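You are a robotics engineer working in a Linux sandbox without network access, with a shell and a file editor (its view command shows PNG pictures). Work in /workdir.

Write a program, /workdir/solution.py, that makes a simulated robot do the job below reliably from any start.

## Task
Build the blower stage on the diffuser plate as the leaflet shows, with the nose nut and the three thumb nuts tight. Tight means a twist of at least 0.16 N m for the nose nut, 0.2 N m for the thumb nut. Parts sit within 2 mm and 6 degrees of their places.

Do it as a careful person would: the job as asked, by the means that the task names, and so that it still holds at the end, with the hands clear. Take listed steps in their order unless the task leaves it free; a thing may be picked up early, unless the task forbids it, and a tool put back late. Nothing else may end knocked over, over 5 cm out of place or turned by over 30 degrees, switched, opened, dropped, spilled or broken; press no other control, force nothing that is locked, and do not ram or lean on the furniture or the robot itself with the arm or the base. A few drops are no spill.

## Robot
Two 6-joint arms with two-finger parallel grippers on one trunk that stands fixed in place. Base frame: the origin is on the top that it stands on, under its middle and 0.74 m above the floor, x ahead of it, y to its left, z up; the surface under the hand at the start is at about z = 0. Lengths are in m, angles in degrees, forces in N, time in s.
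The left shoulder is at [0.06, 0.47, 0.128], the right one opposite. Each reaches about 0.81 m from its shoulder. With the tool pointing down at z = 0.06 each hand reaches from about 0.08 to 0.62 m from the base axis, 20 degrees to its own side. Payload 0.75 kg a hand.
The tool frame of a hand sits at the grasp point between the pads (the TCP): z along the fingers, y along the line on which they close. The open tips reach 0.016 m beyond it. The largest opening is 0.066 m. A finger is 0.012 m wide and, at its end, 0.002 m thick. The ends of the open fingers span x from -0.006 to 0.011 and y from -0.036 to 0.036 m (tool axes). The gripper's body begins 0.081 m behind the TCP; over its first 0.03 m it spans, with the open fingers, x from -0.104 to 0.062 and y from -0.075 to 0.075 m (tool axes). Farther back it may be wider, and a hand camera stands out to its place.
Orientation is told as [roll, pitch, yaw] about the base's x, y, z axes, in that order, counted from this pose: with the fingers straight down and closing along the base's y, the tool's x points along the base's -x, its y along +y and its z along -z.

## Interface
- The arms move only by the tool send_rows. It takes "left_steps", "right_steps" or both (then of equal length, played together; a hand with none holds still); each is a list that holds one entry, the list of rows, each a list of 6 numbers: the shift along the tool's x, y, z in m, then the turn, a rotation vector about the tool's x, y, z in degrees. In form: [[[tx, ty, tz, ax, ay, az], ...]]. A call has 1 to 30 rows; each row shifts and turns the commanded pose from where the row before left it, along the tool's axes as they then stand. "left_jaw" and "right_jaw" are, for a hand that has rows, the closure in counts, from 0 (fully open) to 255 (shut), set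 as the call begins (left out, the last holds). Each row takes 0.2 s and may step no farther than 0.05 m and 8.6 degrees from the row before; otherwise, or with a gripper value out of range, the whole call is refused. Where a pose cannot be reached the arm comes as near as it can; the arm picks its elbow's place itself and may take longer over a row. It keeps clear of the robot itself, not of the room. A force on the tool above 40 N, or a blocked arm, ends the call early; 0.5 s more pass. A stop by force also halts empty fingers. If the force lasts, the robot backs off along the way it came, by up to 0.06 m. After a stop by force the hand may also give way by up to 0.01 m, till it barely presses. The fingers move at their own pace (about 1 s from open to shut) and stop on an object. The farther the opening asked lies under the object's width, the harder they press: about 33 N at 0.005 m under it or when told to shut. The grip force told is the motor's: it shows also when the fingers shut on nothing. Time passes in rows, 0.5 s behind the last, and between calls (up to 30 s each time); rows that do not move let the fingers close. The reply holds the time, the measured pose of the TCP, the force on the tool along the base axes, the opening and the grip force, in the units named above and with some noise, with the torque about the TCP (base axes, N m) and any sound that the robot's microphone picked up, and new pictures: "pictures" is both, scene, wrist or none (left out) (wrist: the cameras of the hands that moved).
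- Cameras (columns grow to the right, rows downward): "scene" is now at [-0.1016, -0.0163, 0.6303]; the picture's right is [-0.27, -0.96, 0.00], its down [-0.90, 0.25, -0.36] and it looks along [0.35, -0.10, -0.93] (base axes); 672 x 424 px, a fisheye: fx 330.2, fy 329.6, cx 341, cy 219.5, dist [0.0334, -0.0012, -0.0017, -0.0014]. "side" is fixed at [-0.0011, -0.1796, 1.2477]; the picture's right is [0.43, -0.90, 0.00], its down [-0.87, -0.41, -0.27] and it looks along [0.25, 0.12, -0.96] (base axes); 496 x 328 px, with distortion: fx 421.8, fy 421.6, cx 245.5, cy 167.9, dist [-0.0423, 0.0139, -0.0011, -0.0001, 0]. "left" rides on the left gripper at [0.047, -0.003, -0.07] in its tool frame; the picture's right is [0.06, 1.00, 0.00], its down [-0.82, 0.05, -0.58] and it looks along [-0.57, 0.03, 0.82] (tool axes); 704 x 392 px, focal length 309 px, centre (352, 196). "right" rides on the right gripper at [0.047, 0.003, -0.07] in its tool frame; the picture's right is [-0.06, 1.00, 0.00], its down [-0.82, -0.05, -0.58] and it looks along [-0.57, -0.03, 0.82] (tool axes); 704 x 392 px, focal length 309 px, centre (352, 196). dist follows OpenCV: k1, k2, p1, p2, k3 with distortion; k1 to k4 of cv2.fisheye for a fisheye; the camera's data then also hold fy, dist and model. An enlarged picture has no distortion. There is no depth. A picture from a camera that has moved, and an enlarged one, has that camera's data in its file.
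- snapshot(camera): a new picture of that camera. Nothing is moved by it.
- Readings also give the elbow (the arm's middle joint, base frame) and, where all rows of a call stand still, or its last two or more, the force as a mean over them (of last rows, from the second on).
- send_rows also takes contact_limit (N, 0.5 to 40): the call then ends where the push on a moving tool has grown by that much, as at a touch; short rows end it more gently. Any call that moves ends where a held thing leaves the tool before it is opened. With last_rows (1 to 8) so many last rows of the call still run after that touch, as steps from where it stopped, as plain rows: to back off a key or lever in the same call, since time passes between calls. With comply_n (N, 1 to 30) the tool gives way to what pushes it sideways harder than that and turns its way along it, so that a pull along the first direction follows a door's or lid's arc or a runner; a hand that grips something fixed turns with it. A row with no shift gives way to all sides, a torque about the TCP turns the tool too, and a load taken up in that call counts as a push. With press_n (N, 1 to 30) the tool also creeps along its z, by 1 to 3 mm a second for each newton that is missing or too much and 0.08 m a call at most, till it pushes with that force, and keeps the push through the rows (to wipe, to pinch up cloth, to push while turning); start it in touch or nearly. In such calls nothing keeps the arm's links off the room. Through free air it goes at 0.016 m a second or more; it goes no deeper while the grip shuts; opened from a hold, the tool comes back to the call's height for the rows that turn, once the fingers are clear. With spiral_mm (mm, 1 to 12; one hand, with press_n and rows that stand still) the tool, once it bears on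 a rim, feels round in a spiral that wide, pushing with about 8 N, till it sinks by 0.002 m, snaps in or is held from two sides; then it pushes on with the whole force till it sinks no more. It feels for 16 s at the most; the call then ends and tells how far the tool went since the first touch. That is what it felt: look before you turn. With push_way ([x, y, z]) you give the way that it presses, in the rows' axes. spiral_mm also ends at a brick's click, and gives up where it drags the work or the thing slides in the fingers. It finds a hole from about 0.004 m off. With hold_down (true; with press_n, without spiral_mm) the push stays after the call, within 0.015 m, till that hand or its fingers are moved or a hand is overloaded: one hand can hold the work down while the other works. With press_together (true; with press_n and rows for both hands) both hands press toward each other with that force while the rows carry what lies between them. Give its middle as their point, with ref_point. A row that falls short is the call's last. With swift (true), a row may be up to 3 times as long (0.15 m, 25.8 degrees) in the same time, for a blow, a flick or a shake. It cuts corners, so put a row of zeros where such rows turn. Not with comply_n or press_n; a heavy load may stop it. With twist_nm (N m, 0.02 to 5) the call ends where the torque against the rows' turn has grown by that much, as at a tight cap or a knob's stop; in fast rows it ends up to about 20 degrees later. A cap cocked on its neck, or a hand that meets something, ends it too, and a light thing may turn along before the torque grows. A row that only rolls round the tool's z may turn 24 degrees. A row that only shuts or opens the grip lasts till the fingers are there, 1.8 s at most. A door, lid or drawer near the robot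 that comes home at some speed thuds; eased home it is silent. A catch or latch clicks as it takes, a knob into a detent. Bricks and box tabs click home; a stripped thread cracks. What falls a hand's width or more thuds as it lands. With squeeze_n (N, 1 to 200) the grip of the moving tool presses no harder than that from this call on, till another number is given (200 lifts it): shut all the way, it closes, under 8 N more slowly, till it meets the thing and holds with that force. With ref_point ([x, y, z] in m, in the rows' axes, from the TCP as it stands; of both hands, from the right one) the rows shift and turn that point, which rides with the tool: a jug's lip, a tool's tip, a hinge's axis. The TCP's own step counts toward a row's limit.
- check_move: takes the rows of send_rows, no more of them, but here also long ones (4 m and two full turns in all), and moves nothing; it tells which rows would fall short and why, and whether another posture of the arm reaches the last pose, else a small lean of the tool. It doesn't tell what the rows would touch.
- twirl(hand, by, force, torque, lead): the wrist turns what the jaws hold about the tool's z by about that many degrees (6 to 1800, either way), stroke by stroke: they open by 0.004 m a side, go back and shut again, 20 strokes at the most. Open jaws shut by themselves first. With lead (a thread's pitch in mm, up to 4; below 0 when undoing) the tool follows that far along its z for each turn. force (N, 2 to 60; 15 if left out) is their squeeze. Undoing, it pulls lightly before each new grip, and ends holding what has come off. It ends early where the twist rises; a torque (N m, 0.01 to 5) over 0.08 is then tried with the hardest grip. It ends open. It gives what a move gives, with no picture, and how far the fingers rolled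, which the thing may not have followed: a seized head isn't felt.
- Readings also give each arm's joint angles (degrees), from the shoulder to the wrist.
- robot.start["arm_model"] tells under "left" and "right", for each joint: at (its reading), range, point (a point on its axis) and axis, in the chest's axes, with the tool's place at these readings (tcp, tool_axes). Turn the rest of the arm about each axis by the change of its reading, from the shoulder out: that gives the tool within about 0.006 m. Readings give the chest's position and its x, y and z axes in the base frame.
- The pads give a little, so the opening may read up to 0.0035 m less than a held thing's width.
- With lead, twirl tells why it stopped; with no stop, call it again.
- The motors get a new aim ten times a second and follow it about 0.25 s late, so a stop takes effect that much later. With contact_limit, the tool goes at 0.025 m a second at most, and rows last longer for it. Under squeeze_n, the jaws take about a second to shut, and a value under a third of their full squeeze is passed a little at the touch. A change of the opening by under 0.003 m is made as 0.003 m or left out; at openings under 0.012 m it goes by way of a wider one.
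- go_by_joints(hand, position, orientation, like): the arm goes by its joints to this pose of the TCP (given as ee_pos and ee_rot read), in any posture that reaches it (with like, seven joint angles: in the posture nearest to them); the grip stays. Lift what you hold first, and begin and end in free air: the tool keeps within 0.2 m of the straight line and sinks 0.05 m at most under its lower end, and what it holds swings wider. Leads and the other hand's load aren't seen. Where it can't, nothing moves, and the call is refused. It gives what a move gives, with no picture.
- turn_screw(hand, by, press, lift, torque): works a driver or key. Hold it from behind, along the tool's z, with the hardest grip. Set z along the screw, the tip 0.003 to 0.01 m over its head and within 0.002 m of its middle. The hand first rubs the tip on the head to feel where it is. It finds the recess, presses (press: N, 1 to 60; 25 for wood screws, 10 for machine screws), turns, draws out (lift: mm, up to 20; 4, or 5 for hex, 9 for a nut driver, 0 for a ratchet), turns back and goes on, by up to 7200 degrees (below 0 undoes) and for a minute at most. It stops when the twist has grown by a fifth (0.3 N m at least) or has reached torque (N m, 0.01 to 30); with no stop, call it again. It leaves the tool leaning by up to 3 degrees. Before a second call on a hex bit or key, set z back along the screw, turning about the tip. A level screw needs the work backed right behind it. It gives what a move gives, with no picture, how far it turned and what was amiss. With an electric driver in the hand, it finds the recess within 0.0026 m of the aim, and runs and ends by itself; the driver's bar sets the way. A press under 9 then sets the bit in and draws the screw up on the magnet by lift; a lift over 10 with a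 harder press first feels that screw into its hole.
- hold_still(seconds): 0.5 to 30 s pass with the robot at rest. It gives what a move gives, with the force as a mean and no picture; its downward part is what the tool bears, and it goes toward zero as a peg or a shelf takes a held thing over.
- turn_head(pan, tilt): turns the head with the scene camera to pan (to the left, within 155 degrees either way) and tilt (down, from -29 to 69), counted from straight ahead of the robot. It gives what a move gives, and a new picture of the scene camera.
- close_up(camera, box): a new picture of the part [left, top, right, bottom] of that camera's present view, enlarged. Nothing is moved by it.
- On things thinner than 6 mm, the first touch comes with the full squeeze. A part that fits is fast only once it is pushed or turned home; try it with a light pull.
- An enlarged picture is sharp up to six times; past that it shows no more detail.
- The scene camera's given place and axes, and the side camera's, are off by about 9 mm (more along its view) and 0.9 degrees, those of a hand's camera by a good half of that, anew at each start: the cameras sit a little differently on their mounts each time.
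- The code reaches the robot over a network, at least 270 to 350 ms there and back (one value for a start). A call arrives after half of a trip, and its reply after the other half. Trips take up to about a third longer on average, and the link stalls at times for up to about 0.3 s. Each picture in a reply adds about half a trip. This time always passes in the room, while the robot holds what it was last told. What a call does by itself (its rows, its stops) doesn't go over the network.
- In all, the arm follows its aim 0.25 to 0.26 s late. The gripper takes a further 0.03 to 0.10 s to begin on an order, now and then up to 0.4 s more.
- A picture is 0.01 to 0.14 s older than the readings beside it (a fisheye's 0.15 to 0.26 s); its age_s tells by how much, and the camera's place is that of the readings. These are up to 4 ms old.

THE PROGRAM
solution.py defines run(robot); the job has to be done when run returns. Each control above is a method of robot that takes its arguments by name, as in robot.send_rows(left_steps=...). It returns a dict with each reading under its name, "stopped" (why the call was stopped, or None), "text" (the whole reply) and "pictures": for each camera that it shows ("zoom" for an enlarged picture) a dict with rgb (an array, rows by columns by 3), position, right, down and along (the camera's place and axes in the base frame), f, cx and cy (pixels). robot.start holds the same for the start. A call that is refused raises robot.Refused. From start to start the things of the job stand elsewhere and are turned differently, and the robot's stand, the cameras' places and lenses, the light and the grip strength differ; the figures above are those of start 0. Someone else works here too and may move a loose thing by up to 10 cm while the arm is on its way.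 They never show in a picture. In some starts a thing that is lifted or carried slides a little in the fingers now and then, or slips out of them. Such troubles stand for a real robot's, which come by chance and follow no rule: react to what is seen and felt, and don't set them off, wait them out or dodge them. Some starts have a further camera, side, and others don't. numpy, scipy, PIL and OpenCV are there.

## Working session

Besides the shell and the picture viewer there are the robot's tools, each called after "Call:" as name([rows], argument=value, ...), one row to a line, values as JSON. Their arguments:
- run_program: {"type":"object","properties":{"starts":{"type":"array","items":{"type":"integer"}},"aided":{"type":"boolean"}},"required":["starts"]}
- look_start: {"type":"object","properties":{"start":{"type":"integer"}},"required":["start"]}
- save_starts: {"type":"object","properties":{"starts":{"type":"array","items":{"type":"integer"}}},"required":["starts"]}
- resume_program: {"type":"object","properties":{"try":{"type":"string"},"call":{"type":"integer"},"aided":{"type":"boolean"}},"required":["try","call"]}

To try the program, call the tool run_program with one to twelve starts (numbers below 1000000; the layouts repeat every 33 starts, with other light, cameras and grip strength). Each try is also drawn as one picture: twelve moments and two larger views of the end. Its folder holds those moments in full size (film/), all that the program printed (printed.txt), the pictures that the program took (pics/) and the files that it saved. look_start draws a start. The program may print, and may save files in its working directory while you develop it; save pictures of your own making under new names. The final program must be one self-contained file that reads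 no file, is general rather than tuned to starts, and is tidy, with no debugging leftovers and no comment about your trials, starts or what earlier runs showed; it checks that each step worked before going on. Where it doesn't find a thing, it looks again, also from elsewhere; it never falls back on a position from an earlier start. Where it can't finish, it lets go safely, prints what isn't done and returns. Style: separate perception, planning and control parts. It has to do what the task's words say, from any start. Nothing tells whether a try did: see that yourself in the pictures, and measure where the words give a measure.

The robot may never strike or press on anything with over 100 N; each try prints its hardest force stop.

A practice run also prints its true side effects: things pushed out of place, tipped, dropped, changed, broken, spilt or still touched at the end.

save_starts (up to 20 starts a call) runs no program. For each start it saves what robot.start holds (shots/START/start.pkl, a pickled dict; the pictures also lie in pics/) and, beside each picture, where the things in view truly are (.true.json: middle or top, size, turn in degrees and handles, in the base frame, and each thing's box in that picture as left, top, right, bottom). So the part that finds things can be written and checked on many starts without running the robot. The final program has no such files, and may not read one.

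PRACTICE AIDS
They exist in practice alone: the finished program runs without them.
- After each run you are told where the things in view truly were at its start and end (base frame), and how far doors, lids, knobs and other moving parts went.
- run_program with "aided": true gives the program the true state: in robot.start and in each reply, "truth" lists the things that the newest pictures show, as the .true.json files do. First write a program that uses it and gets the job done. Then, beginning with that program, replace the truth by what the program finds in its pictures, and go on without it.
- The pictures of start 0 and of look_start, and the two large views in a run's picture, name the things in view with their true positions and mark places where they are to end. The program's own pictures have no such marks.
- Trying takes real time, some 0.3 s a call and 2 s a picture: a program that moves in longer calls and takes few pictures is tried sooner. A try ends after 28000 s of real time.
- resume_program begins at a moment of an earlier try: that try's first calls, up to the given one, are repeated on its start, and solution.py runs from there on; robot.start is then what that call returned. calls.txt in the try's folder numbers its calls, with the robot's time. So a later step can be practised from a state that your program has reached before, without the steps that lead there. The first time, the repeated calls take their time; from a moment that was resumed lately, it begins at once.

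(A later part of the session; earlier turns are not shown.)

View /workdir/v/a.png

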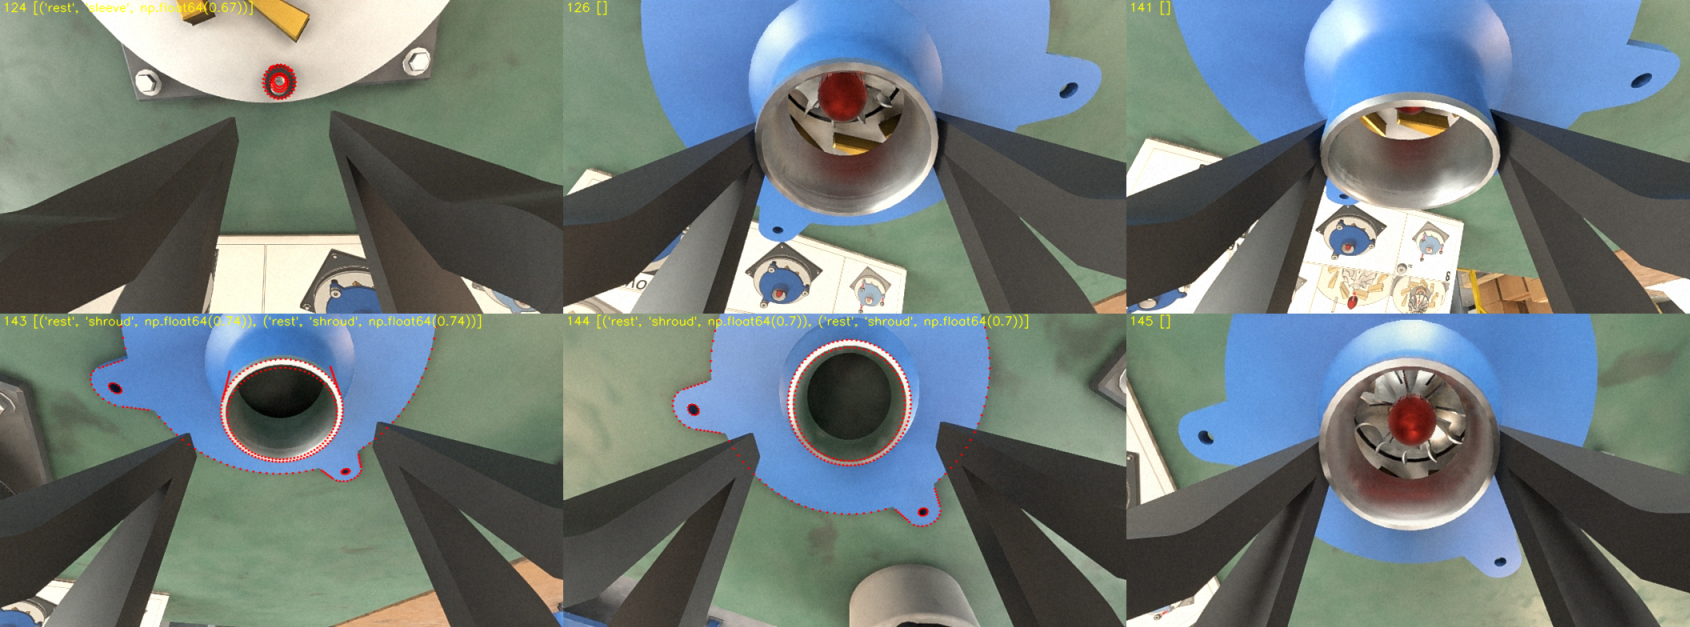

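```bash
cd /workdir && wc -l src/*.py dev/*.py && cat src/a_base.py src/b_parts.py
```

```text
   136 src/a_base.py
   241 src/b_parts.py
   131 src/c_kin.py
   287 src/d_see.py
   262 src/e_map.py
   388 src/g_plan.py
   238 src/h_ctrl.py
   464 src/j_job.py
    11 dev/an2.py
    48 dev/an3.py
    26 dev/an4.py
     9 dev/cal0.py
    21 dev/devlib.py
    22 dev/e1.py
    10 dev/e10.py
    30 dev/e11.py
    44 dev/e12.py
    59 dev/e13.py
    29 dev/e2.py
    11 dev/e3.py
    17 dev/e4.py
    60 dev/e5.py
    18 dev/e6.py
    24 dev/e7.py
    27 dev/e8.py
    24 dev/e9.py
     5 dev/ed.py
    23 dev/ideval.py
    60 dev/kept.py
    14 dev/m1.py
    32 dev/m2.py
    35 dev/m3.py
    18 dev/m4.py
    32 dev/m5.py
    25 dev/m6.py
     4 dev/m_a.py
     5 dev/m_b.py
    23 dev/m_t.py
     5 dev/m_w.py
    14 dev/mkres.py
    33 dev/plancheck.py
    87 dev/platefit0.py
     2 dev/res.py
     4 dev/res13.py
    35 dev/s1.py
    83 dev/shapes0.py
    26 dev/vis.py
    91 dev/wrap.py
    54 dev/xhelp.py
    35 dev/xins.py
    80 dev/xlib.py
  3462 total
"""Builds the blower stage on the diffuser plate."""
import functools
import math

import cv2
import numpy as np
from scipy.ndimage import gaussian_filter1d
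from scipy.optimize import least_squares
from scipy.spatial import ConvexHull
from scipy.spatial.transform import Rotation

MM = 1e-3
DEG = math.pi / 180
UP = np.array([0.0, 0.0, 1.0])


class Trouble(Exception):
    """A step did not work. The place, if there is one, is where a part was lost sight of."""

    def __init__(self, message, place=None):
        super().__init__(message)
        self.place = place


# ======================================================================================
# Geometry. Poses are 4 x 4 matrices; lengths are in m and angles in radians.
# ======================================================================================

def rot(vector):
    return cv2.Rodrigues(np.asarray(vector, float))[0]


def rotvec(matrix):
    return Rotation.from_matrix(matrix).as_rotvec()


def rot_x(angle):
    c, s = math.cos(angle), math.sin(angle)
    return np.array([[1, 0, 0], [0, c, -s], [0, s, c]])


def rot_y(angle):
    c, s = math.cos(angle), math.sin(angle)
    return np.array([[c, 0, s], [0, 1, 0], [-s, 0, c]])


def rot_z(angle):
    c, s = math.cos(angle), math.sin(angle)
    return np.array([[c, -s, 0], [s, c, 0], [0, 0, 1]])


def pose(rotation=None, position=(0, 0, 0)):
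    matrix = np.eye(4)
    if rotation is not None:
        matrix[:3, :3] = rotation
    matrix[:3, 3] = position
    return matrix


def inverse(frame):
    return pose(frame[:3, :3].T, -frame[:3, :3].T @ frame[:3, 3])


def transform(frame, points):
    return np.asarray(points, float) @ frame[:3, :3].T + frame[:3, 3]


def nudged(frame, step):
    """The frame after a shift step[:3] and a turn step[3:], both in its own axes."""
    return frame @ pose(rot(step[3:]), step[:3])


def step_between(first, second):
    """The step that nudges the first frame into the second."""
    change = inverse(first) @ second
    return np.r_[change[:3, 3], rotvec(change[:3, :3])]


def shifted(frame, shift):
    return pose(frame[:3, :3], frame[:3, 3] + shift)


def raised(frame, height):
    return shifted(frame, UP * height)


def heading(angle):
    return np.array([math.cos(angle), math.sin(angle), 0.0])


def yaw_of(frame):
    return math.atan2(frame[1, 0], frame[0, 0])


def tilt_of(frame):
    return math.acos(np.clip(frame[2, 2], -1, 1))


def is_upright(frame):
    return tilt_of(frame) < 45 * DEG


def is_lying(frame):
    return 45 * DEG <= tilt_of(frame) < 135 * DEG


def wrap(angle, period=2 * math.pi):
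    return (angle + period / 2) % period - period / 2


def unit(vectors):
    return vectors / np.maximum(np.linalg.norm(vectors, axis=-1, keepdims=True), 1e-12)


def circle(radius, height, count):
    angles = np.arange(count) * 2 * math.pi / count
    return np.c_[radius * np.cos(angles), radius * np.sin(angles), np.full(count, height)]


def drum(radius, height):
    """The corners of an upright cylinder."""
    return np.vstack([circle(radius, 0, 24), circle(radius, height, 24)])


def box(xs, ys, zs):
    """The corners of a box, which is given in mm."""
    return np.array([[x, y, z] for x in xs for y in ys for z in zs]) * MM


FINGERS_DOWN = np.diag([-1.0, 1.0, -1.0])


def tool_down(position, yaw, lean=0.0):
    """A tool pose with the fingers down, leant about their closing line."""
    return pose(rot_z(yaw) @ FINGERS_DOWN @ rot_y(lean), position)


def border(corners, spacing, margin=1.2 * MM):
    """Points along a closed polygon, and the way that it runs at each."""
    return joined([line(a, b, spacing, margin) for a, b in zip(corners, np.roll(corners, -1, 0))])


def line(first, second, spacing, margin):
    length = np.linalg.norm(second - first)
    margin = min(margin, length / 3)
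    steps = np.linspace(margin, length - margin, max(2, round(length / spacing)))
    return first + unit(second - first) * steps[:, None], np.tile(unit(second - first), (len(steps), 1))


def ring(radius, height, count):
    """Points along a level circle, anticlockwise, and the way that it runs at each."""
    points = circle(radius, height, count)
    return points, unit(np.cross(UP, points))


def joined(lines):
    return tuple(np.vstack(column) for column in zip(*lines))


def wedge(length, thin, thick, height=0.0):
    """The corners of a wedge, anticlockwise; its thick end points along x."""
    return np.array([[length / 2, -thick / 2, height], [length / 2, thick / 2, height],
                     [-length / 2, thin / 2, height], [-length / 2, -thin / 2, height]])


# ======================================================================================
# The things. The plate's frame is the world: its origin is on the bench under the shaft,
# and its x points to a stud. A part's origin is the middle of its underside.
# ======================================================================================

class Turned:
    """A part that is round about its z. Its profile is given as (radius, height) in mm."""

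    CELL = 0.1 * MM

    def __init__(self, profile, rims, tiers=()):
        self.profile = np.array(profile, float) * MM
        self.radius, self.height = self.profile.max(0)
        self.lines = [ring(r, z, int(np.clip(r / (0.3 * MM), 24, 96))) for r, z in self.profile[list(rims)]]
        self.hull = np.vstack([circle(r, z, 20) for r, z in self.profile])
        self.hull = self.hull[ConvexHull(self.hull).vertices]
        self.tiers = [drum(r * MM, z * MM) for r, z in tiers] or [self.hull]
        self.pieces = [self.hull]
        section = np.zeros((round(self.height / self.CELL) + 5, round(self.radius / self.CELL) + 3), np.uint8)
        cv2.fillPoly(section, [np.round((self.profile / self.CELL + [0, 2]) * 16).astype(np.int32)], 1, shift=4)
        self.section = cv2.erode(section, np.ones((3, 3), np.uint8))

    def edges(self, eye):
        """The rims and the outline that are seen from a point: their points and their ways."""
        lines = list(self.lines)
        distance, bearing = math.hypot(eye[0], eye[1]), math.atan2(eye[1], eye[0])
        for (r0, z0), (r1, z1) in zip(self.profile, self.profile[1:]):
            if z1 - z0 > 1.9 * MM:
                cosine = (r0 + (r1 - r0) * (eye[2] - z0) / (z1 - z0)) / max(distance, MM)
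                for side in (-1, 1) if abs(cosine) < 1 else ():
                    way = heading(bearing + side * math.acos(cosine))
                    lines.append(line(way * r0 + UP * z0, way * r1 + UP * z1, 1.5 * MM, 0.8 * MM))
        points, ways = joined(lines)
        rays = points[:, None] + unit(eye - points)[:, None] * np.geomspace(0.4 * MM, 80 * MM, 30)[:, None]
        rows = np.clip(rays[..., 2] / self.CELL + 2.5, 0, self.section.shape[0] - 1).astype(int)
        columns = np.clip(np.hypot(rays[..., 0], rays[..., 1]) / self.CELL + 0.5,
                          0, self.section.shape[1] - 1).astype(int)
        seen = ~self.section[rows, columns].any(1)
        return points[seen], ways[seen]


def sleeve(bore, radius, height):
    return Turned([(bore, 1), (bore + 1, 0), (radius - 1, 0), (radius, 1), (radius, height - 1),
                   (radius - 1, height), (bore + 1, height), (bore, height - 1)], [0, 2, 3, 4, 5, 6, 7])


class Impeller(Turned):
    """A disc with a hub. Its blades count toward its outline only."""

    def __init__(self):
        super().__init__([(4.3, 0), (40, 0), (40, 4), (20, 8), (10, 22), (9, 32), (9, 45), (8, 46), (4.3, 46)],
                         [2, 6, 7, 8], [(41, 32), (9, 46)])
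        self.pieces = [np.vstack([self.hull, circle(39 * MM, 14 * MM, 20), circle(22 * MM, 32 * MM, 20)])]


class Shroud(Turned):
    """A disc with a neck, and three lugs for the studs."""

    def __init__(self):
        super().__init__([(40, 0), (80, 0), (80, 5.9), (38, 5.9), (27, 18), (27, 45), (26, 46), (24.2, 46),
                          (24, 18)], [2, 5, 7], [(80, 6), (38, 18), (27, 46)])
        top = 5.9 * MM
        points, ways = self.lines[0]
        between = abs(wrap(np.arctan2(points[:, 1], points[:, 0]), 120 * DEG)) > 13 * DEG
        self.lines[0] = points[between], ways[between]
        points, ways = ring(12.1 * MM, top, 24)
        outer = points[:, 0] > 4 * MM
        lug = joined([ring(3.2 * MM, top, 12), (points[outer], ways[outer])]
                     + [line(np.array([3.8, 11.5 * side, 5.9]) * MM, np.array([-14, 15.5 * side, 5.9]) * MM,
                             2.5 * MM, 2 * MM) for side in (-1, 1)])
        for stud in STUDS:
            seat = pose(rot_z(math.atan2(stud[1], stud[0])), stud)
            self.lines.append((transform(seat, lug[0]), lug[1] @ seat[:3, :3].T))
            self.tiers.append(transform(seat, np.vstack([drum(12.1 * MM, top), drum(15.5 * MM, top) - [16 * MM, 0, 0]])))
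        self.pieces = self.tiers[:1] + self.tiers[2:]
        self.hull = np.vstack(self.tiers[3:] + [self.hull])
        self.hull = self.hull[ConvexHull(self.hull).vertices]
        self.radius = STUD_CIRCLE + 12.1 * MM


class Vane:
    """A wedge with chamfered top and bottom edges."""

    def __init__(self):
        self.radius, self.height = 20 * MM, 21 * MM
        inner, outer = np.array([36.3, 2.35, 10]) * MM, np.array([38, 4, 12]) * MM
        rings = [wedge(*inner), wedge(*outer, 1.25 * MM), wedge(*outer, 19.75 * MM), wedge(*inner, 21 * MM)]
        self.lines = joined([border(corners, 1.8 * MM) for corners in rings]
                            + [line(a, b, 1.8 * MM, 1.2 * MM) for a, b in zip(rings[1], rings[2])])
        self.hull = np.vstack(rings)
        self.tiers = self.pieces = [self.hull]
        self.faces = ConvexHull(self.hull).equations

    def edges(self, eye):
        points, ways = self.lines
        ahead = points + unit(eye - points) * 0.5 * MM
        seen = (ahead @ self.faces[:, :3].T + self.faces[:, 3]).max(1) > 0
        return points[seen], ways[seen]


class Kind:
    """A kind of part.

    Its width and the fingertips' height (in mm) tell where it is held. Its seats are where it belongs, its
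    entries the heights at which it has to be in line on the way down, its attitudes the ways that it can rest.
    A nut's thread is its pitch and the twist at which it is tight.
    """

    def __init__(self, name, shape, colour, width, tips, seats, entries, tipped=(), thread=None):
        self.name, self.shape, self.colour, self.thread = name, shape, colour, thread
        self.width, self.tips = width * MM, tips * MM
        self.seats, self.entries = seats, entries
        self.attitudes = [pose(turn, -UP * (shape.hull @ turn[2]).min()) for turn in (np.eye(3), *tipped)]

    def at_rest(self, frame):
        """Where a part comes to rest if it is let go at a pose: it tips about its lowest point."""
        up = max((frame[:3, :3] @ attitude[2, :3] for attitude in self.attitudes), key=lambda way: way[2])
        if is_lying(frame) and isinstance(self.shape, Turned):
            up = unit(UP - frame[:3, 2] * frame[2, 2])
        corners = transform(frame, self.shape.hull)
        foot = corners[corners[:, 2].argmin()]
        axis = np.cross(up, UP)
        frame = pose(rot(unit(axis) * math.asin(np.linalg.norm(axis))), foot) @ pose(None, -foot) @ frame
        return raised(frame, -transform(frame, self.shape.hull)[:, 2].min())


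PLATE_TOP = 50 * MM
PLATE_RADIUS = 106 * MM
BORE_RADIUS, BORE_FLOOR = 42.85 * MM, 32 * MM
FLANGE_TOP, SHAFT_TOP, STUD_TOP = 35.5 * MM, 102.4 * MM, 89.5 * MM
POCKET_CORNERS = wedge(38.8 * MM, 4.72 * MM, 12.89 * MM)
POCKET_DEPTH = 6 * MM
POCKETS = [pose(rot_z((55.05 + 40 * k) * DEG), 60.4 * MM * heading((40 * k - 2.3) * DEG) + UP * PLATE_TOP)
           for k in range(9)]
STUD_CIRCLE = 94.05 * MM
STUDS = [STUD_CIRCLE * heading(120 * DEG * k) for k in range(3)]

COLLAR_TOP, HUB_TOP, SPACER_TOP, LUG_TOP = 45.7 * MM, 91.8 * MM, 66 * MM, 72 * MM
ON_ITS_SIDE, UPSIDE_DOWN = rot_y(90 * DEG), rot_y(180 * DEG)
THREAD_TURNS = 6


def on_shaft(height):
    return [pose(None, UP * height)]


def on_studs(height):
    return [pose(None, stud + UP * height) for stud in STUDS]


VANE = Kind("diffuser vane", Vane(), "brass", 38, 10, [raised(pocket, -POCKET_DEPTH) for pocket in POCKETS],
            [PLATE_TOP], [rot_x(90 * DEG) @ rot_z(6 * DEG)])
COLLAR = Kind("shaft collar", sleeve(4.33, 11, 10), "grey", 22, 3, on_shaft(FLANGE_TOP), [SHAFT_TOP], [ON_ITS_SIDE])
SEAL = Kind("labyrinth seal", sleeve(12.33, 20.5, 12), "orange", 41, 4, on_shaft(BORE_FLOOR),
            [COLLAR_TOP, FLANGE_TOP], [ON_ITS_SIDE])
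IMPELLER = Kind("impeller", Impeller(), "grey", 18, 36, on_shaft(COLLAR_TOP), [SHAFT_TOP])
NOSE_NUT = Kind("nose nut", Turned([(4.2, 1), (5.2, 0), (10, 0), (11.35, 1.1), (11.35, 12), (10.8, 13.2), (10, 16.5),
                                    (8.2, 20), (5.3, 23.5), (2.7, 25.5), (0, 26.3), (0, 13), (4.2, 13)], range(5)),
                "red", 22, 3, on_shaft(HUB_TOP), [SHAFT_TOP], [ON_ITS_SIDE], (1.25 * MM, 0.16))
SPACER = Kind("spacer sleeve", sleeve(3.35, 8, 16), "grey", 16, 5, on_studs(PLATE_TOP), [STUD_TOP], [ON_ITS_SIDE])
SHROUD = Kind("inlet shroud", Shroud(), "blue", 54, 28, on_shaft(SPACER_TOP), [STUD_TOP])
THUMB_NUT = Kind("thumb nut", Turned([(3.3, 0), (8, 0), (8, 5), (13, 5), (13, 14), (12, 15), (4.35, 15), (3.3, 14)],
                                     [0, 1, 3, 4, 5, 6, 7]), "grey", 26, 5, on_studs(LUG_TOP), [STUD_TOP],
                 [ON_ITS_SIDE, UPSIDE_DOWN], (1.0 * MM, 0.2))
KINDS = [VANE, COLLAR, SEAL, IMPELLER, NOSE_NUT, SPACER, SHROUD, THUMB_NUT]

PLATE_BODIES = ([box((-105, 105), (-105, 105), (0, 18)), drum(BORE_RADIUS, BORE_FLOOR), drum(4 * MM, SHAFT_TOP)]
                + [drum(3 * MM, STUD_TOP) + stud for stud in STUDS]
                + [np.array([radius * heading(angle + side * 7.5 * DEG) + UP * height for side in (-1, 0, 1)
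                             for radius in (BORE_RADIUS, PLATE_RADIUS) for height in (0, PLATE_TOP)])
                   for angle in np.arange(0, 360, 15) * DEG])
LEAFLET_WIDTH = 430 * MM
LEAFLET_SLABS = [box((0.575 * z - 3, 310 - 0.575 * z), (-222, 222), (z, z + 10)) for z in range(0, 270, 10)]

# The robot's feet and its mast, as upright cylinders in its base frame: x, y, radius and height.
ROBOT_POSTS = np.array([(0.06, side, *size) for side in (-0.47, 0.47) for size in ((0.104, 0.01), (0.066, 0.15))]
                       + [(0.007, 0, 0.05, 0.01), (0.007, 0, 0.03, 0.06)]
                       + [(0.007 - 0.17 * z, 0, 0.022, z + 0.05) for z in np.arange(0.05, 0.6, 0.05)])

# The gripper, in the tool frame. A finger's y counts outward from its tip's inner face.
FULL_OPENING = 66 * MM
TIPS = np.array([3.8, 0, 15.5]) * MM
FINGER_BLADE = np.array([[x, y, z] for z, xs, ys in ((16, (-1.5, 9.8), (0, 2.2)), (-42, (-18, 21), (3.5, 22)))
                         for x in xs for y in ys]) * MM
FINGER_ROOT = np.array([[x, y, z] for x in (-20, 22) for y in (4, 58) for z in (-39, -60)]) * MM


def fingers(tool, opening):
    """The convex pieces of the two fingers."""
    return [transform(tool, (piece + [0, opening / 2, 0]) * [1, side, 1])
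            for piece in (FINGER_BLADE, FINGER_ROOT) for side in (-1, 1)]


def block(xs, ys, zs, spacing=18):
    """Points on the faces of a box, which is given in mm."""
    axes = [np.linspace(*span, 2 + int((span[1] - span[0]) / spacing)) for span in (xs, ys, zs)]
    grid = np.stack(np.meshgrid(*axes), -1).reshape(-1, 3)
    return grid[((grid == grid.min(0)) | (grid == grid.max(0))).any(1)] * MM


@functools.lru_cache(None)
def finger_cloud(opening):
    """Points on the fingers, close enough together that no stud passes between them."""
    tip, knee = FINGER_BLADE[:4], FINGER_BLADE[4:]
    finger = np.vstack([border((tip + (knee - tip) * share)[[0, 1, 3, 2]], 5 * MM, 0)[0]
                        for share in np.linspace(0, 1, 9) ** 1.5] + [block((-20, 22), (4, 46), (-50, -42), 9)])
    return np.vstack([(finger + [0, opening / 2, 0]) * [1, side, 1] for side in (-1, 1)])


HAND_CLOUD = np.vstack([block((-104, 62), (-75, 75), (-111, -81)), block((30, 70), (-24, 24), (-100, -62)),
                        block((-45, 45), (-45, 45), (-230, -125))])
HAND_CAMERA = {"rgb": np.zeros((392, 704, 3), np.float32), "f": 309, "cx": 352, "cy": 196}
```

```bash
cd /workdir && cat src/j_job.py | head -420
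```

```text
# ======================================================================================
# Control: the job.
# ======================================================================================

def is_tight(kind, twists):
    """Whether a nut has borne clearly more than its twist: by much at one reading, or by less at several."""
    return sum(max(0, twist - kind.thread[1] - 0.03) for twist in twists) > 0.11


class Eyes:
    """Takes the pictures, and keeps the map and the arms' models up to date with them."""

    def __init__(self, robot, arms):
        self.robot, self.arms, self.bench = robot, arms, None

    def find_bench(self):
        """Finds the plate, the mat and the leaflet with the head's camera."""
        for attempt, (pan, tilt) in enumerate([(0, 62), (12, 68), (-12, 55), (0, 48), (25, 60), (-25, 66)] * 2):
            picture = self.robot.turn_head(pan=pan, tilt=tilt)["pictures"]["scene"]
            view = View(picture, told_camera(picture))
            plate = search_plate(view, [0.3, 0], 0.25, 18 * DEG)
            middle = np.clip(view.project(raised(plate, PLATE_TOP)[:3, 3]), 80, view.size - 81).astype(int)
            box = np.r_[middle - 80, middle + 80].tolist()
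            picture = self.robot.close_up(camera="scene", box=box)["pictures"]["zoom"]
            close = View(picture, inverse(plate) @ told_camera(picture))
            if fit_camera(close, 16) is None:
                continue
            base = close.camera @ inverse(told_camera(picture))
            view.camera = base @ view.camera
            mat, leaflet = find_mat(view), find_leaflet(view, 0.04 if attempt < 6 else 0.15)
            if mat is not None and leaflet is not None:
                level = inverse(pose(rot_z(-yaw_of(base)), inverse(base)[:3, 3] * [1, 1, 0]))
                self.bench = Bench(level, mat, leaflet)
                return self.bench
        raise Trouble("the plate, the mat or the leaflet was not found")

    def hand_in(self, arm, view, load=None):
        """What the hand and its load cover."""
        tool = arm.model.tool(view.joints)
        return fingers(tool, arm.opening) + (Part(load[0], tool @ load[1]).bodies() if load else [])

    def sight_plate(self, arm, view, load=None):
        """Improves the arm's model by a picture that shows the plate. Tells whether it did."""
        known = len(arm.model.sightings)
        blockers = self.hand_in(arm, view, load) + [body for part in self.bench.seated for body in part.bodies()]
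        if known < 3:
            view.camera = inverse(search_plate(view, [0, 0], 0.05, 10 * DEG)) @ view.camera
        covariance = fit_camera(view, 16 if known < 4 else 11, blockers)
        if covariance is not None:
            arm.model.learn(view.joints, view.camera, covariance)
        view.camera = arm.model.camera(view.joints)
        return covariance is not None

    def close_up(self, arm, corners, margin):
        """An enlarged picture of the part of the hand camera's view that holds these pixels."""
        size = np.array(HAND_CAMERA["rgb"].shape[1::-1])
        low, high = corners.min(0) - margin, corners.max(0) + margin
        half = np.clip(((high - low) / size).max(), 0.2, 1) * size / 2
        middle = np.clip((low + high) / 2, half, size - half)
        return arm.view(np.r_[middle - half, middle + half])

    def close_up_of(self, arm, kind, frame):
        view = View(HAND_CAMERA, arm.model.camera(arm.joints))
        return self.close_up(arm, view.project(transform(frame, kind.shape.hull)), 22)

    def scan(self, arm, view):
        """Enters what a picture shows in the map. Gives a mask of the pixels that are accounted for."""
        hand = self.hand_in(arm, view)
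        doubts, clear = self.bench.update(view, hand)
        for patch in sorted(doubts, key=lambda patch: -patch.detail)[:10]:
            if not self.bench.explains(view, patch):
                self.bench.update(self.close_up(arm, patch.box.reshape(2, 2), 16), hand)
        return clear | self.bench.mask_of_parts(view)

    def confirm(self, arm, view, part):
        """Checks that a part still lies where the map has it, and sharpens its pose."""
        self.scan(arm, view)
        if part not in self.bench.loose:
            raise Trouble(f"the {part.kind.name} is no longer where it was", part.middle)
        round_part = holds(part.kind, part.frame)[1] > 3
        hidden = view.covered(self.hand_in(arm, view), 3)
        fit = max((refit_resting(view, part.kind, part.frame, hidden, span, 0 if round_part else 8 * DEG)
                   for span in (5 * MM, 13 * MM)), key=lambda fit: fit.share)
        if fit.share < 0.3:
            self.bench.loose.remove(part)
            raise Trouble(f"the {part.kind.name} was not made out from close by", part.middle)
        part.frame = pose(part.frame[:3, :3], fit.frame[:3, 3]) if round_part else fit.frame

    def measure_held(self, arm, kind, held):
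        """Where the part sits in the hand."""
        view = self.close_up_of(arm, kind, arm.tool @ held)
        tool = arm.model.tool(view.joints)
        fit = fit_held(view, kind, tool, arm.opening, tool @ held)
        if fit.share < 0.25:
            raise Trouble(f"the {kind.name} was not made out in the fingers")
        return inverse(tool) @ fit.frame

    def is_seated(self, arm, view, kind, seat):
        fit = refit_resting(view, kind, seat, view.covered(self.hand_in(arm, view), 3), 2 * MM)
        return fit.share > 0.25 and np.linalg.norm(fit.frame[:3, 3] - seat[:3, 3]) < 2.5 * MM


class Job:
    """Builds the stage, one move after another."""

    OFFSETS = np.array([(0, 0, 0), (1, 0, 0), (-1, 0, 0), (0, 1, 0), (0, -1, 0), (0, 0, 0), (1.3, 1.3, 0),
                        (-1.3, -1.3, 0), (1.3, -1.3, 0), (-1.3, 1.3, 0)]) * MM

    def __init__(self, robot):
        self.arms = {side: Arm(robot, side) for side in ("left", "right")}
        self.eyes = Eyes(robot, self.arms)
        self.bench = self.busy = self.load = self.hint = None
        self.shunned, self.searches = [], 0

    @property
    def models(self):
        return {side: arm.model for side, arm in self.arms.items()}

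    def path(self, arm, goal):
        cloud = self.load and transform(self.load[1], self.load[0].shape.hull)
        path = find_path(Relief(self.bench), arm.model, arm.joints, goal, round(arm.opening, 3), cloud)
        if path is None:
            raise Trouble(f"no free way was found for the {arm.side} arm")
        return path

    def travel(self, arm, goal, **options):
        arm.follow(self.path(arm, goal), 0.03 if self.load else 0.04, **options)

    def look_from(self, arm, goal):
        self.travel(arm, goal, pictures="wrist")
        return arm.last_view()

    def call(self, side):
        """Parks the arm that is out, unless it is the one that is called for."""
        if self.busy not in (None, side):
            self.travel(self.arms[self.busy], self.arms[self.busy].parking, rest=0)
        self.busy = side
        return self.arms.get(side)

    # ---- Finding out where things are

    def get_bearings(self):
        for arm in self.arms.values():
            if not any(arm.anchor(arm.parking) for _ in range(3)):
                raise Trouble(f"the {arm.side} arm could not be drawn back")
        self.bench = self.eyes.find_bench()
        for side, arm in self.arms.items():
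            arm.model = ArmModel(side, self.bench.base @ arm.shoulder)
            postures = plate_postures(Relief(self.bench), self.call(side).model, 12)
            for joints in sorted(postures[:7], key=lambda q: (q is not postures[0], q[5])) + postures[7:]:
                if len(arm.model.sightings) < 7:
                    self.eyes.sight_plate(arm, self.look_from(arm, joints))
            if len(arm.model.sightings) < 4:
                raise Trouble(f"the {side} hand's camera did not make out the plate")
        left, right = (model.base[:3, 3] * [1, 1, 0] for model in self.models.values())
        middle = pose(rot_z(math.atan2(right[0] - left[0], left[1] - right[1])), (left + right) / 2)
        self.bench.base = middle @ pose(None, -self.arms["left"].shoulder[:3, 3] * [1, 0, 0])

    def search(self, kinds, looks):
        """Looks over the mat till there is a part for each free seat of these kinds."""
        survey, hint, self.hint = None, self.hint, None
        for _ in range(looks):
            if not any(self.bench.lacks(kind) for kind in kinds):
                return
            if survey is None:
                survey = Survey(self.bench, self.models, hint, 7 * self.searches)
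                self.searches += 1
            side, joints = survey.next_look(self.busy)
            arm = self.call(side)
            if arm.opening < FULL_OPENING - 3 * MM:
                arm.jaws(FULL_OPENING)
            if find_path(survey.relief, arm.model, arm.joints, joints, FULL_OPENING):
                view = self.look_from(arm, joints)
                survey.note(view, arm.tool, self.eyes.scan(arm, view))

    # ---- Moving parts

    def pick(self, arm, move):
        part, kind = move.part, move.part.kind

        def stance():
            fit = fit_hand(Relief(self.bench, part), grasp(kind, part.frame, move.spin, move.lean), move.width,
                           () if move.seats else nudges_for(kind, move.width))
            if fit is None:
                raise Trouble(f"there is no room for the fingers at the {kind.name}")
            return fit[:2]

        planned = grasp(kind, part.frame, move.spin, move.lean)
        tool, opening = stance()
        depth = max(body[:, 2].max() for body in part.bodies()) - transform(tool, TIPS)[2]
        approach = withdrawn(arm.model, arm.reach(tool), depth + 25 * MM)
        arm.jaws(opening)
        if self.bench.room_from_robot(tool, opening) < 40 * MM:
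            if not arm.can_follow(self.path(arm, approach) + [arm.reach(raised(tool, -2 * MM))]):
                self.shunned.append((arm.side, planned, np.inf))
                return
        self.eyes.confirm(arm, self.look_from(arm, approach), part)
        self.shunned.append((arm.side, planned, 3.0))
        tool, narrower = stance()
        if narrower < opening:
            arm.jaws(narrower)
        arm.slide(raised(tool, 4 * MM), rest=0)
        arm.line_up(np.eye(4), tool, 1 * MM)
        if arm.sink(np.eye(4), tool[2, 3], 1.2 * MM, 4) > tool[2, 3] + 3 * MM:
            raise Trouble(f"a finger landed on something at the {kind.name}")
        arm.relax()
        arm.jaws(0)
        if not -5 * MM < arm.opening - move.width < 2.5 * MM:
            raise Trouble(f"the fingers missed the {kind.name}", part.middle)
        held = inverse(arm.tool) @ part.frame
        held[1, 3] -= transform(held, UP * kind.tips)[1] - 0.3 * MM
        self.bench.loose.remove(part)
        self.load = kind, held
        self.shunned.pop()
        arm.follow([above(arm.model, arm.joints, 25 * MM)], 0.015, rest=0)

    def let_go(self, arm, width, **options):
        """Opens the fingers a little and draws them back."""
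        arm.relax()
        self.load = None
        fit = fit_hand(Relief(self.bench), arm.tool, width)
        arm.jaws(fit[1] if fit else width + 8 * MM)
        arm.follow([withdrawn(arm.model, arm.joints, 45 * MM)], 0.015, **options)

    def set_down(self, arm, goal, tool):
        """Sets the part in the hand down on the mat, with the hand in the attitude of a given pose."""
        kind, held = self.load
        middle = UP * kind.shape.height / 2
        tool = shifted(tool, transform(goal, middle) - transform(tool @ held, middle))
        tool = raised(tool, -transform(tool @ held, kind.shape.hull)[:, 2].min())
        self.travel(arm, backed(arm.model, arm.reach(tool), 15 * MM), rest=0)
        arm.sink(np.eye(4), tool[2, 3] - 2 * MM, 1 * MM, 3)
        part = Part(kind, kind.at_rest(arm.tool @ held))
        self.let_go(arm, arm.opening + 2 * MM, rest=0)
        self.bench.enter(part)

    def enter(self, arm, seat, top):
        """Brings the part in the hand onto whatever it has to slide over or into, which begins at some height."""
        kind, held = self.load
        depth = min(top - seat[2, 3], 3.5 * MM if kind.thread else 6 * MM)
        for offset in self.OFFSETS:
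            arm.sink(held, top + 6 * MM, 1.5 * MM, 3)
            arm.line_up(held, shifted(seat, offset + UP * (top - seat[2, 3] - MM)), 0.45 * MM)
            if arm.sink(held, top - 6.5 * MM, 1.5 * MM, 7) < top - depth / 2:
                return
            arm.follow([backed(arm.model, arm.joints, 13 * MM)], rest=1)
            held = self.eyes.measure_held(arm, kind, held)
            self.load = kind, held
        raise Trouble(f"the {kind.name} did not go in")

    def lower(self, arm, seat):
        """Lowers a part that has entered onto its seat, by short stages. Where it binds, the hand eases off."""
        kind, held = self.load
        for _ in range(14):
            left = (arm.tool @ held)[2, 3] - seat[2, 3]
            if left < 9 * MM:
                break
            goal = raised(seat, max(left - 13 * MM, 4 * MM))
            arm.slide(goal @ inverse(held), 4.5 * MM, rest=0)
            if (arm.tool @ held)[2, 3] > goal[2, 3] + 8 * MM:
                arm.slide(raised(seat, left + 3 * MM) @ inverse(held), 4.5 * MM, rest=0)
                arm.line_up(held, raised(seat, (arm.tool @ held)[2, 3] - seat[2, 3]), 0.45 * MM)
                arm.sink(held, goal[2, 3], 1.5 * MM, 5)
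        if arm.sink(held, seat[2, 3] - 3 * MM, 1 * MM, 4) > seat[2, 3] + 3 * MM:
            raise Trouble(f"the {kind.name} stuck on its way down")

    def insert(self, arm, seat):
        (kind, held), part = self.load, Part(self.load[0], seat)
        if kind.thread:
            seat = pose(wound_back(arm.model, kind, seat) @ rot_z(yaw_of(held)) @ np.diag([1, -1, -1]), seat[:3, 3])

        def hover():
            entry = raised(seat, kind.entries[0] - seat[2, 3])
            return backed(arm.model, arm.reach(entry @ inverse(self.load[1])), 19 * MM)

        self.eyes.sight_plate(arm, self.look_from(arm, hover()), self.load)
        self.load = kind, self.eyes.measure_held(arm, *self.load)
        if abs(hover() - arm.joints).max() > 2 * DEG:
            arm.follow([hover()], rest=0)
        if kind.thread:
            self.start_thread(arm, seat)
            self.screw(arm, kind, seat)
        else:
            for top in kind.entries:
                self.enter(arm, seat, top)
            self.lower(arm, seat)
        self.bench.seated.append(part)
        self.let_go(arm, kind.width, pictures="wrist")
        if not self.eyes.is_seated(arm, arm.last_view(), kind, part.frame) and not self.inspect(arm, part):
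            self.bench.seated.remove(part)
            self.bench.tumbled.add(kind)
            raise Trouble(f"the {kind.name} is not in its seat", part.middle)

    def inspect(self, arm, part):
        """Looks from other sides whether a part is in its place."""
        relief = Relief(self.bench)
        for turn, lean in ((0, 0), (70, 0), (-70, 0), (0, -25), (130, 0)):
            joints = looking_at(arm.model, part.middle, 0.19, turn * DEG, lean * DEG, -0.2)
            if joints is not None and in_free_air(relief, arm.model, joints, 0.025):
                self.travel(arm, joints)
                if self.eyes.is_seated(arm, self.eyes.close_up_of(arm, part.kind, part.frame), part.kind, part.frame):
                    return True
        return False

    # ---- Nuts

    def start_thread(self, arm, seat):
        """Presses the nut in the hand onto its thread and gives it the first stroke, till it has caught."""
        kind = self.load[0]
        for _ in range(4):
            self.enter(arm, seat, kind.entries[0])
            arm.sink(self.load[1], seat[2, 3] + THREAD_TURNS * kind.thread[0] - 4 * MM, 0, 5)
            arm.roll(0, STROKE)
            if arm.holds_fast():
                self.load = None
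                return
            arm.roll(0, -STROKE)
            arm.follow([backed(arm.model, arm.joints, kind.entries[0] + 14 * MM - (arm.tool @ self.load[1])[2, 3])])
            self.load = kind, self.eyes.measure_held(arm, *self.load)
        raise Trouble(f"the {kind.name} did not catch its thread")

    def regrip(self, arm, kind, place):
        """Opens the fingers, winds the hand back, and takes a nut with the hand's axis on the nut's."""
        arm.roll(kind.width + 9 * MM, -STROKE)
        held = inverse(grasp(kind, np.eye(4), 0, 0))
        if (arm.tool @ held)[2, 3] < place[2] - 2.5 * MM:
            arm.follow([backed(arm.model, arm.joints, place[2] - (arm.tool @ held)[2, 3] + 3 * MM)], rest=0)
        arm.sink(held, place[2], 1.2 * MM, 3)
        frame = arm.tool @ held
        arm.line_up(held, pose(frame[:3, :3], [*place[:2], frame[2, 3]]), 0.6 * MM)

    def feel_round(self, arm, kind, place, twists):
        """Turns a nut by short steps and notes the twist after each, till it is tight or the fingers creep off it."""
        while arm.joints[5] < STROKE - 16 * DEG and not is_tight(kind, twists):
            bearing_on = sum(twist > 0.09 for twist in twists[-6:]) > 0
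            arm.roll(0, arm.joints[5] + (6 if bearing_on else 16) * DEG)
            twists.append(arm.twist)
            if not -0.5 * MM < transform(inverse(arm.tool), place)[0] < 6 * MM:
                return

    def screw(self, arm, kind, seat):
        """Runs a nut that has caught down its thread by whole strokes, and feels its way through the last turn."""
        turns, twists = THREAD_TURNS - STROKE / math.pi, []
        for _ in range(22):
            place = seat[:3, 3] + UP * turns * kind.thread[0]
            try:
                self.regrip(arm, kind, place)
                if turns > STROKE / math.pi + 0.5:
                    arm.roll(0, STROKE)
                else:
                    self.feel_round(arm, kind, place, twists)
            except Trouble:
                arm.jaws(kind.width + 20 * MM)
                turns = 0
                continue
            if abs(arm.opening - kind.width) > 4 * MM:
                self.let_go(arm, kind.width + 4 * MM, rest=0)
                over_it = arm.joints
                if not self.inspect(arm, Part(kind, pose(None, place))):
                    self.bench.tumbled.add(kind)
                    raise Trouble(f"the {kind.name} has come off its thread", place)
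                self.travel(arm, over_it, rest=0)
                turns, twists = 0, []
                continue
            if is_tight(kind, twists):
                return
            turns = max(0, turns - (arm.joints[5] + STROKE) / (2 * math.pi))
        raise Trouble(f"the {kind.name} did not get tight")

    def carry_out(self, move):
        arm = self.call(move.side)
        self.pick(arm, move)
        if self.load is None:
            return
        if move.seats:
            self.shunned.append((arm.side, move.put, 4.0))
            self.insert(arm, move.goal)
            self.shunned.pop()
        else:
            if not move.part.upright:
                self.load = self.load[0], self.eyes.measure_held(arm, *self.load)
            self.set_down(arm, move.goal, move.put)

    def recover(self, trouble):
        """Gets the hand clear after a trouble, with nothing in it."""
        arm = self.arms[self.busy]
        self.hint = self.hint if trouble.place is None else trouble.place
        if self.load:
            arm.jaws(0)
        if self.load and arm.opening < 2.5 * MM:
            self.bench.tumbled.add(self.load[0])
            self.load, self.hint = None, arm.tool[:3, 3]
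        if self.load:
            arm.follow([above(arm.model, arm.joints, 25 * MM)], 0.015, rest=0)
            self.set_down(arm, *Planner(self.bench, self.models, []).unloading(arm.side, *self.load))
        elif Relief(self.bench).gap(transform(arm.tool, finger_cloud(round(arm.opening, 3))), Relief.WIDE) < 20 * MM:
            self.let_go(arm, arm.opening + 2 * MM, rest=0)

    def next_move(self, kind):
        """Plans a move, after a look round if a part has gone astray. The search is widened before it is given up."""
        if self.hint is not None:
            self.search([kind], 12)
        for looks in (0, 40, 40):
            self.search([kind], looks)
            if move := Planner(self.bench, self.models, self.shunned).plan(kind):
                return move
            self.bench.tumbled.add(kind)
            self.bench.loose = [part for part in self.bench.loose if part.kind is not kind]
        return None

    def fit_all(self, kind):
        """Fills the seats of a kind, and gets over the troubles on the way."""
        trouble, patience = None, 8 + 2 * len(kind.seats)
        for _ in range(10 + 12 * len(kind.seats)):
            try:
                if trouble:
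                    self.recover(trouble)
                    trouble = None
```

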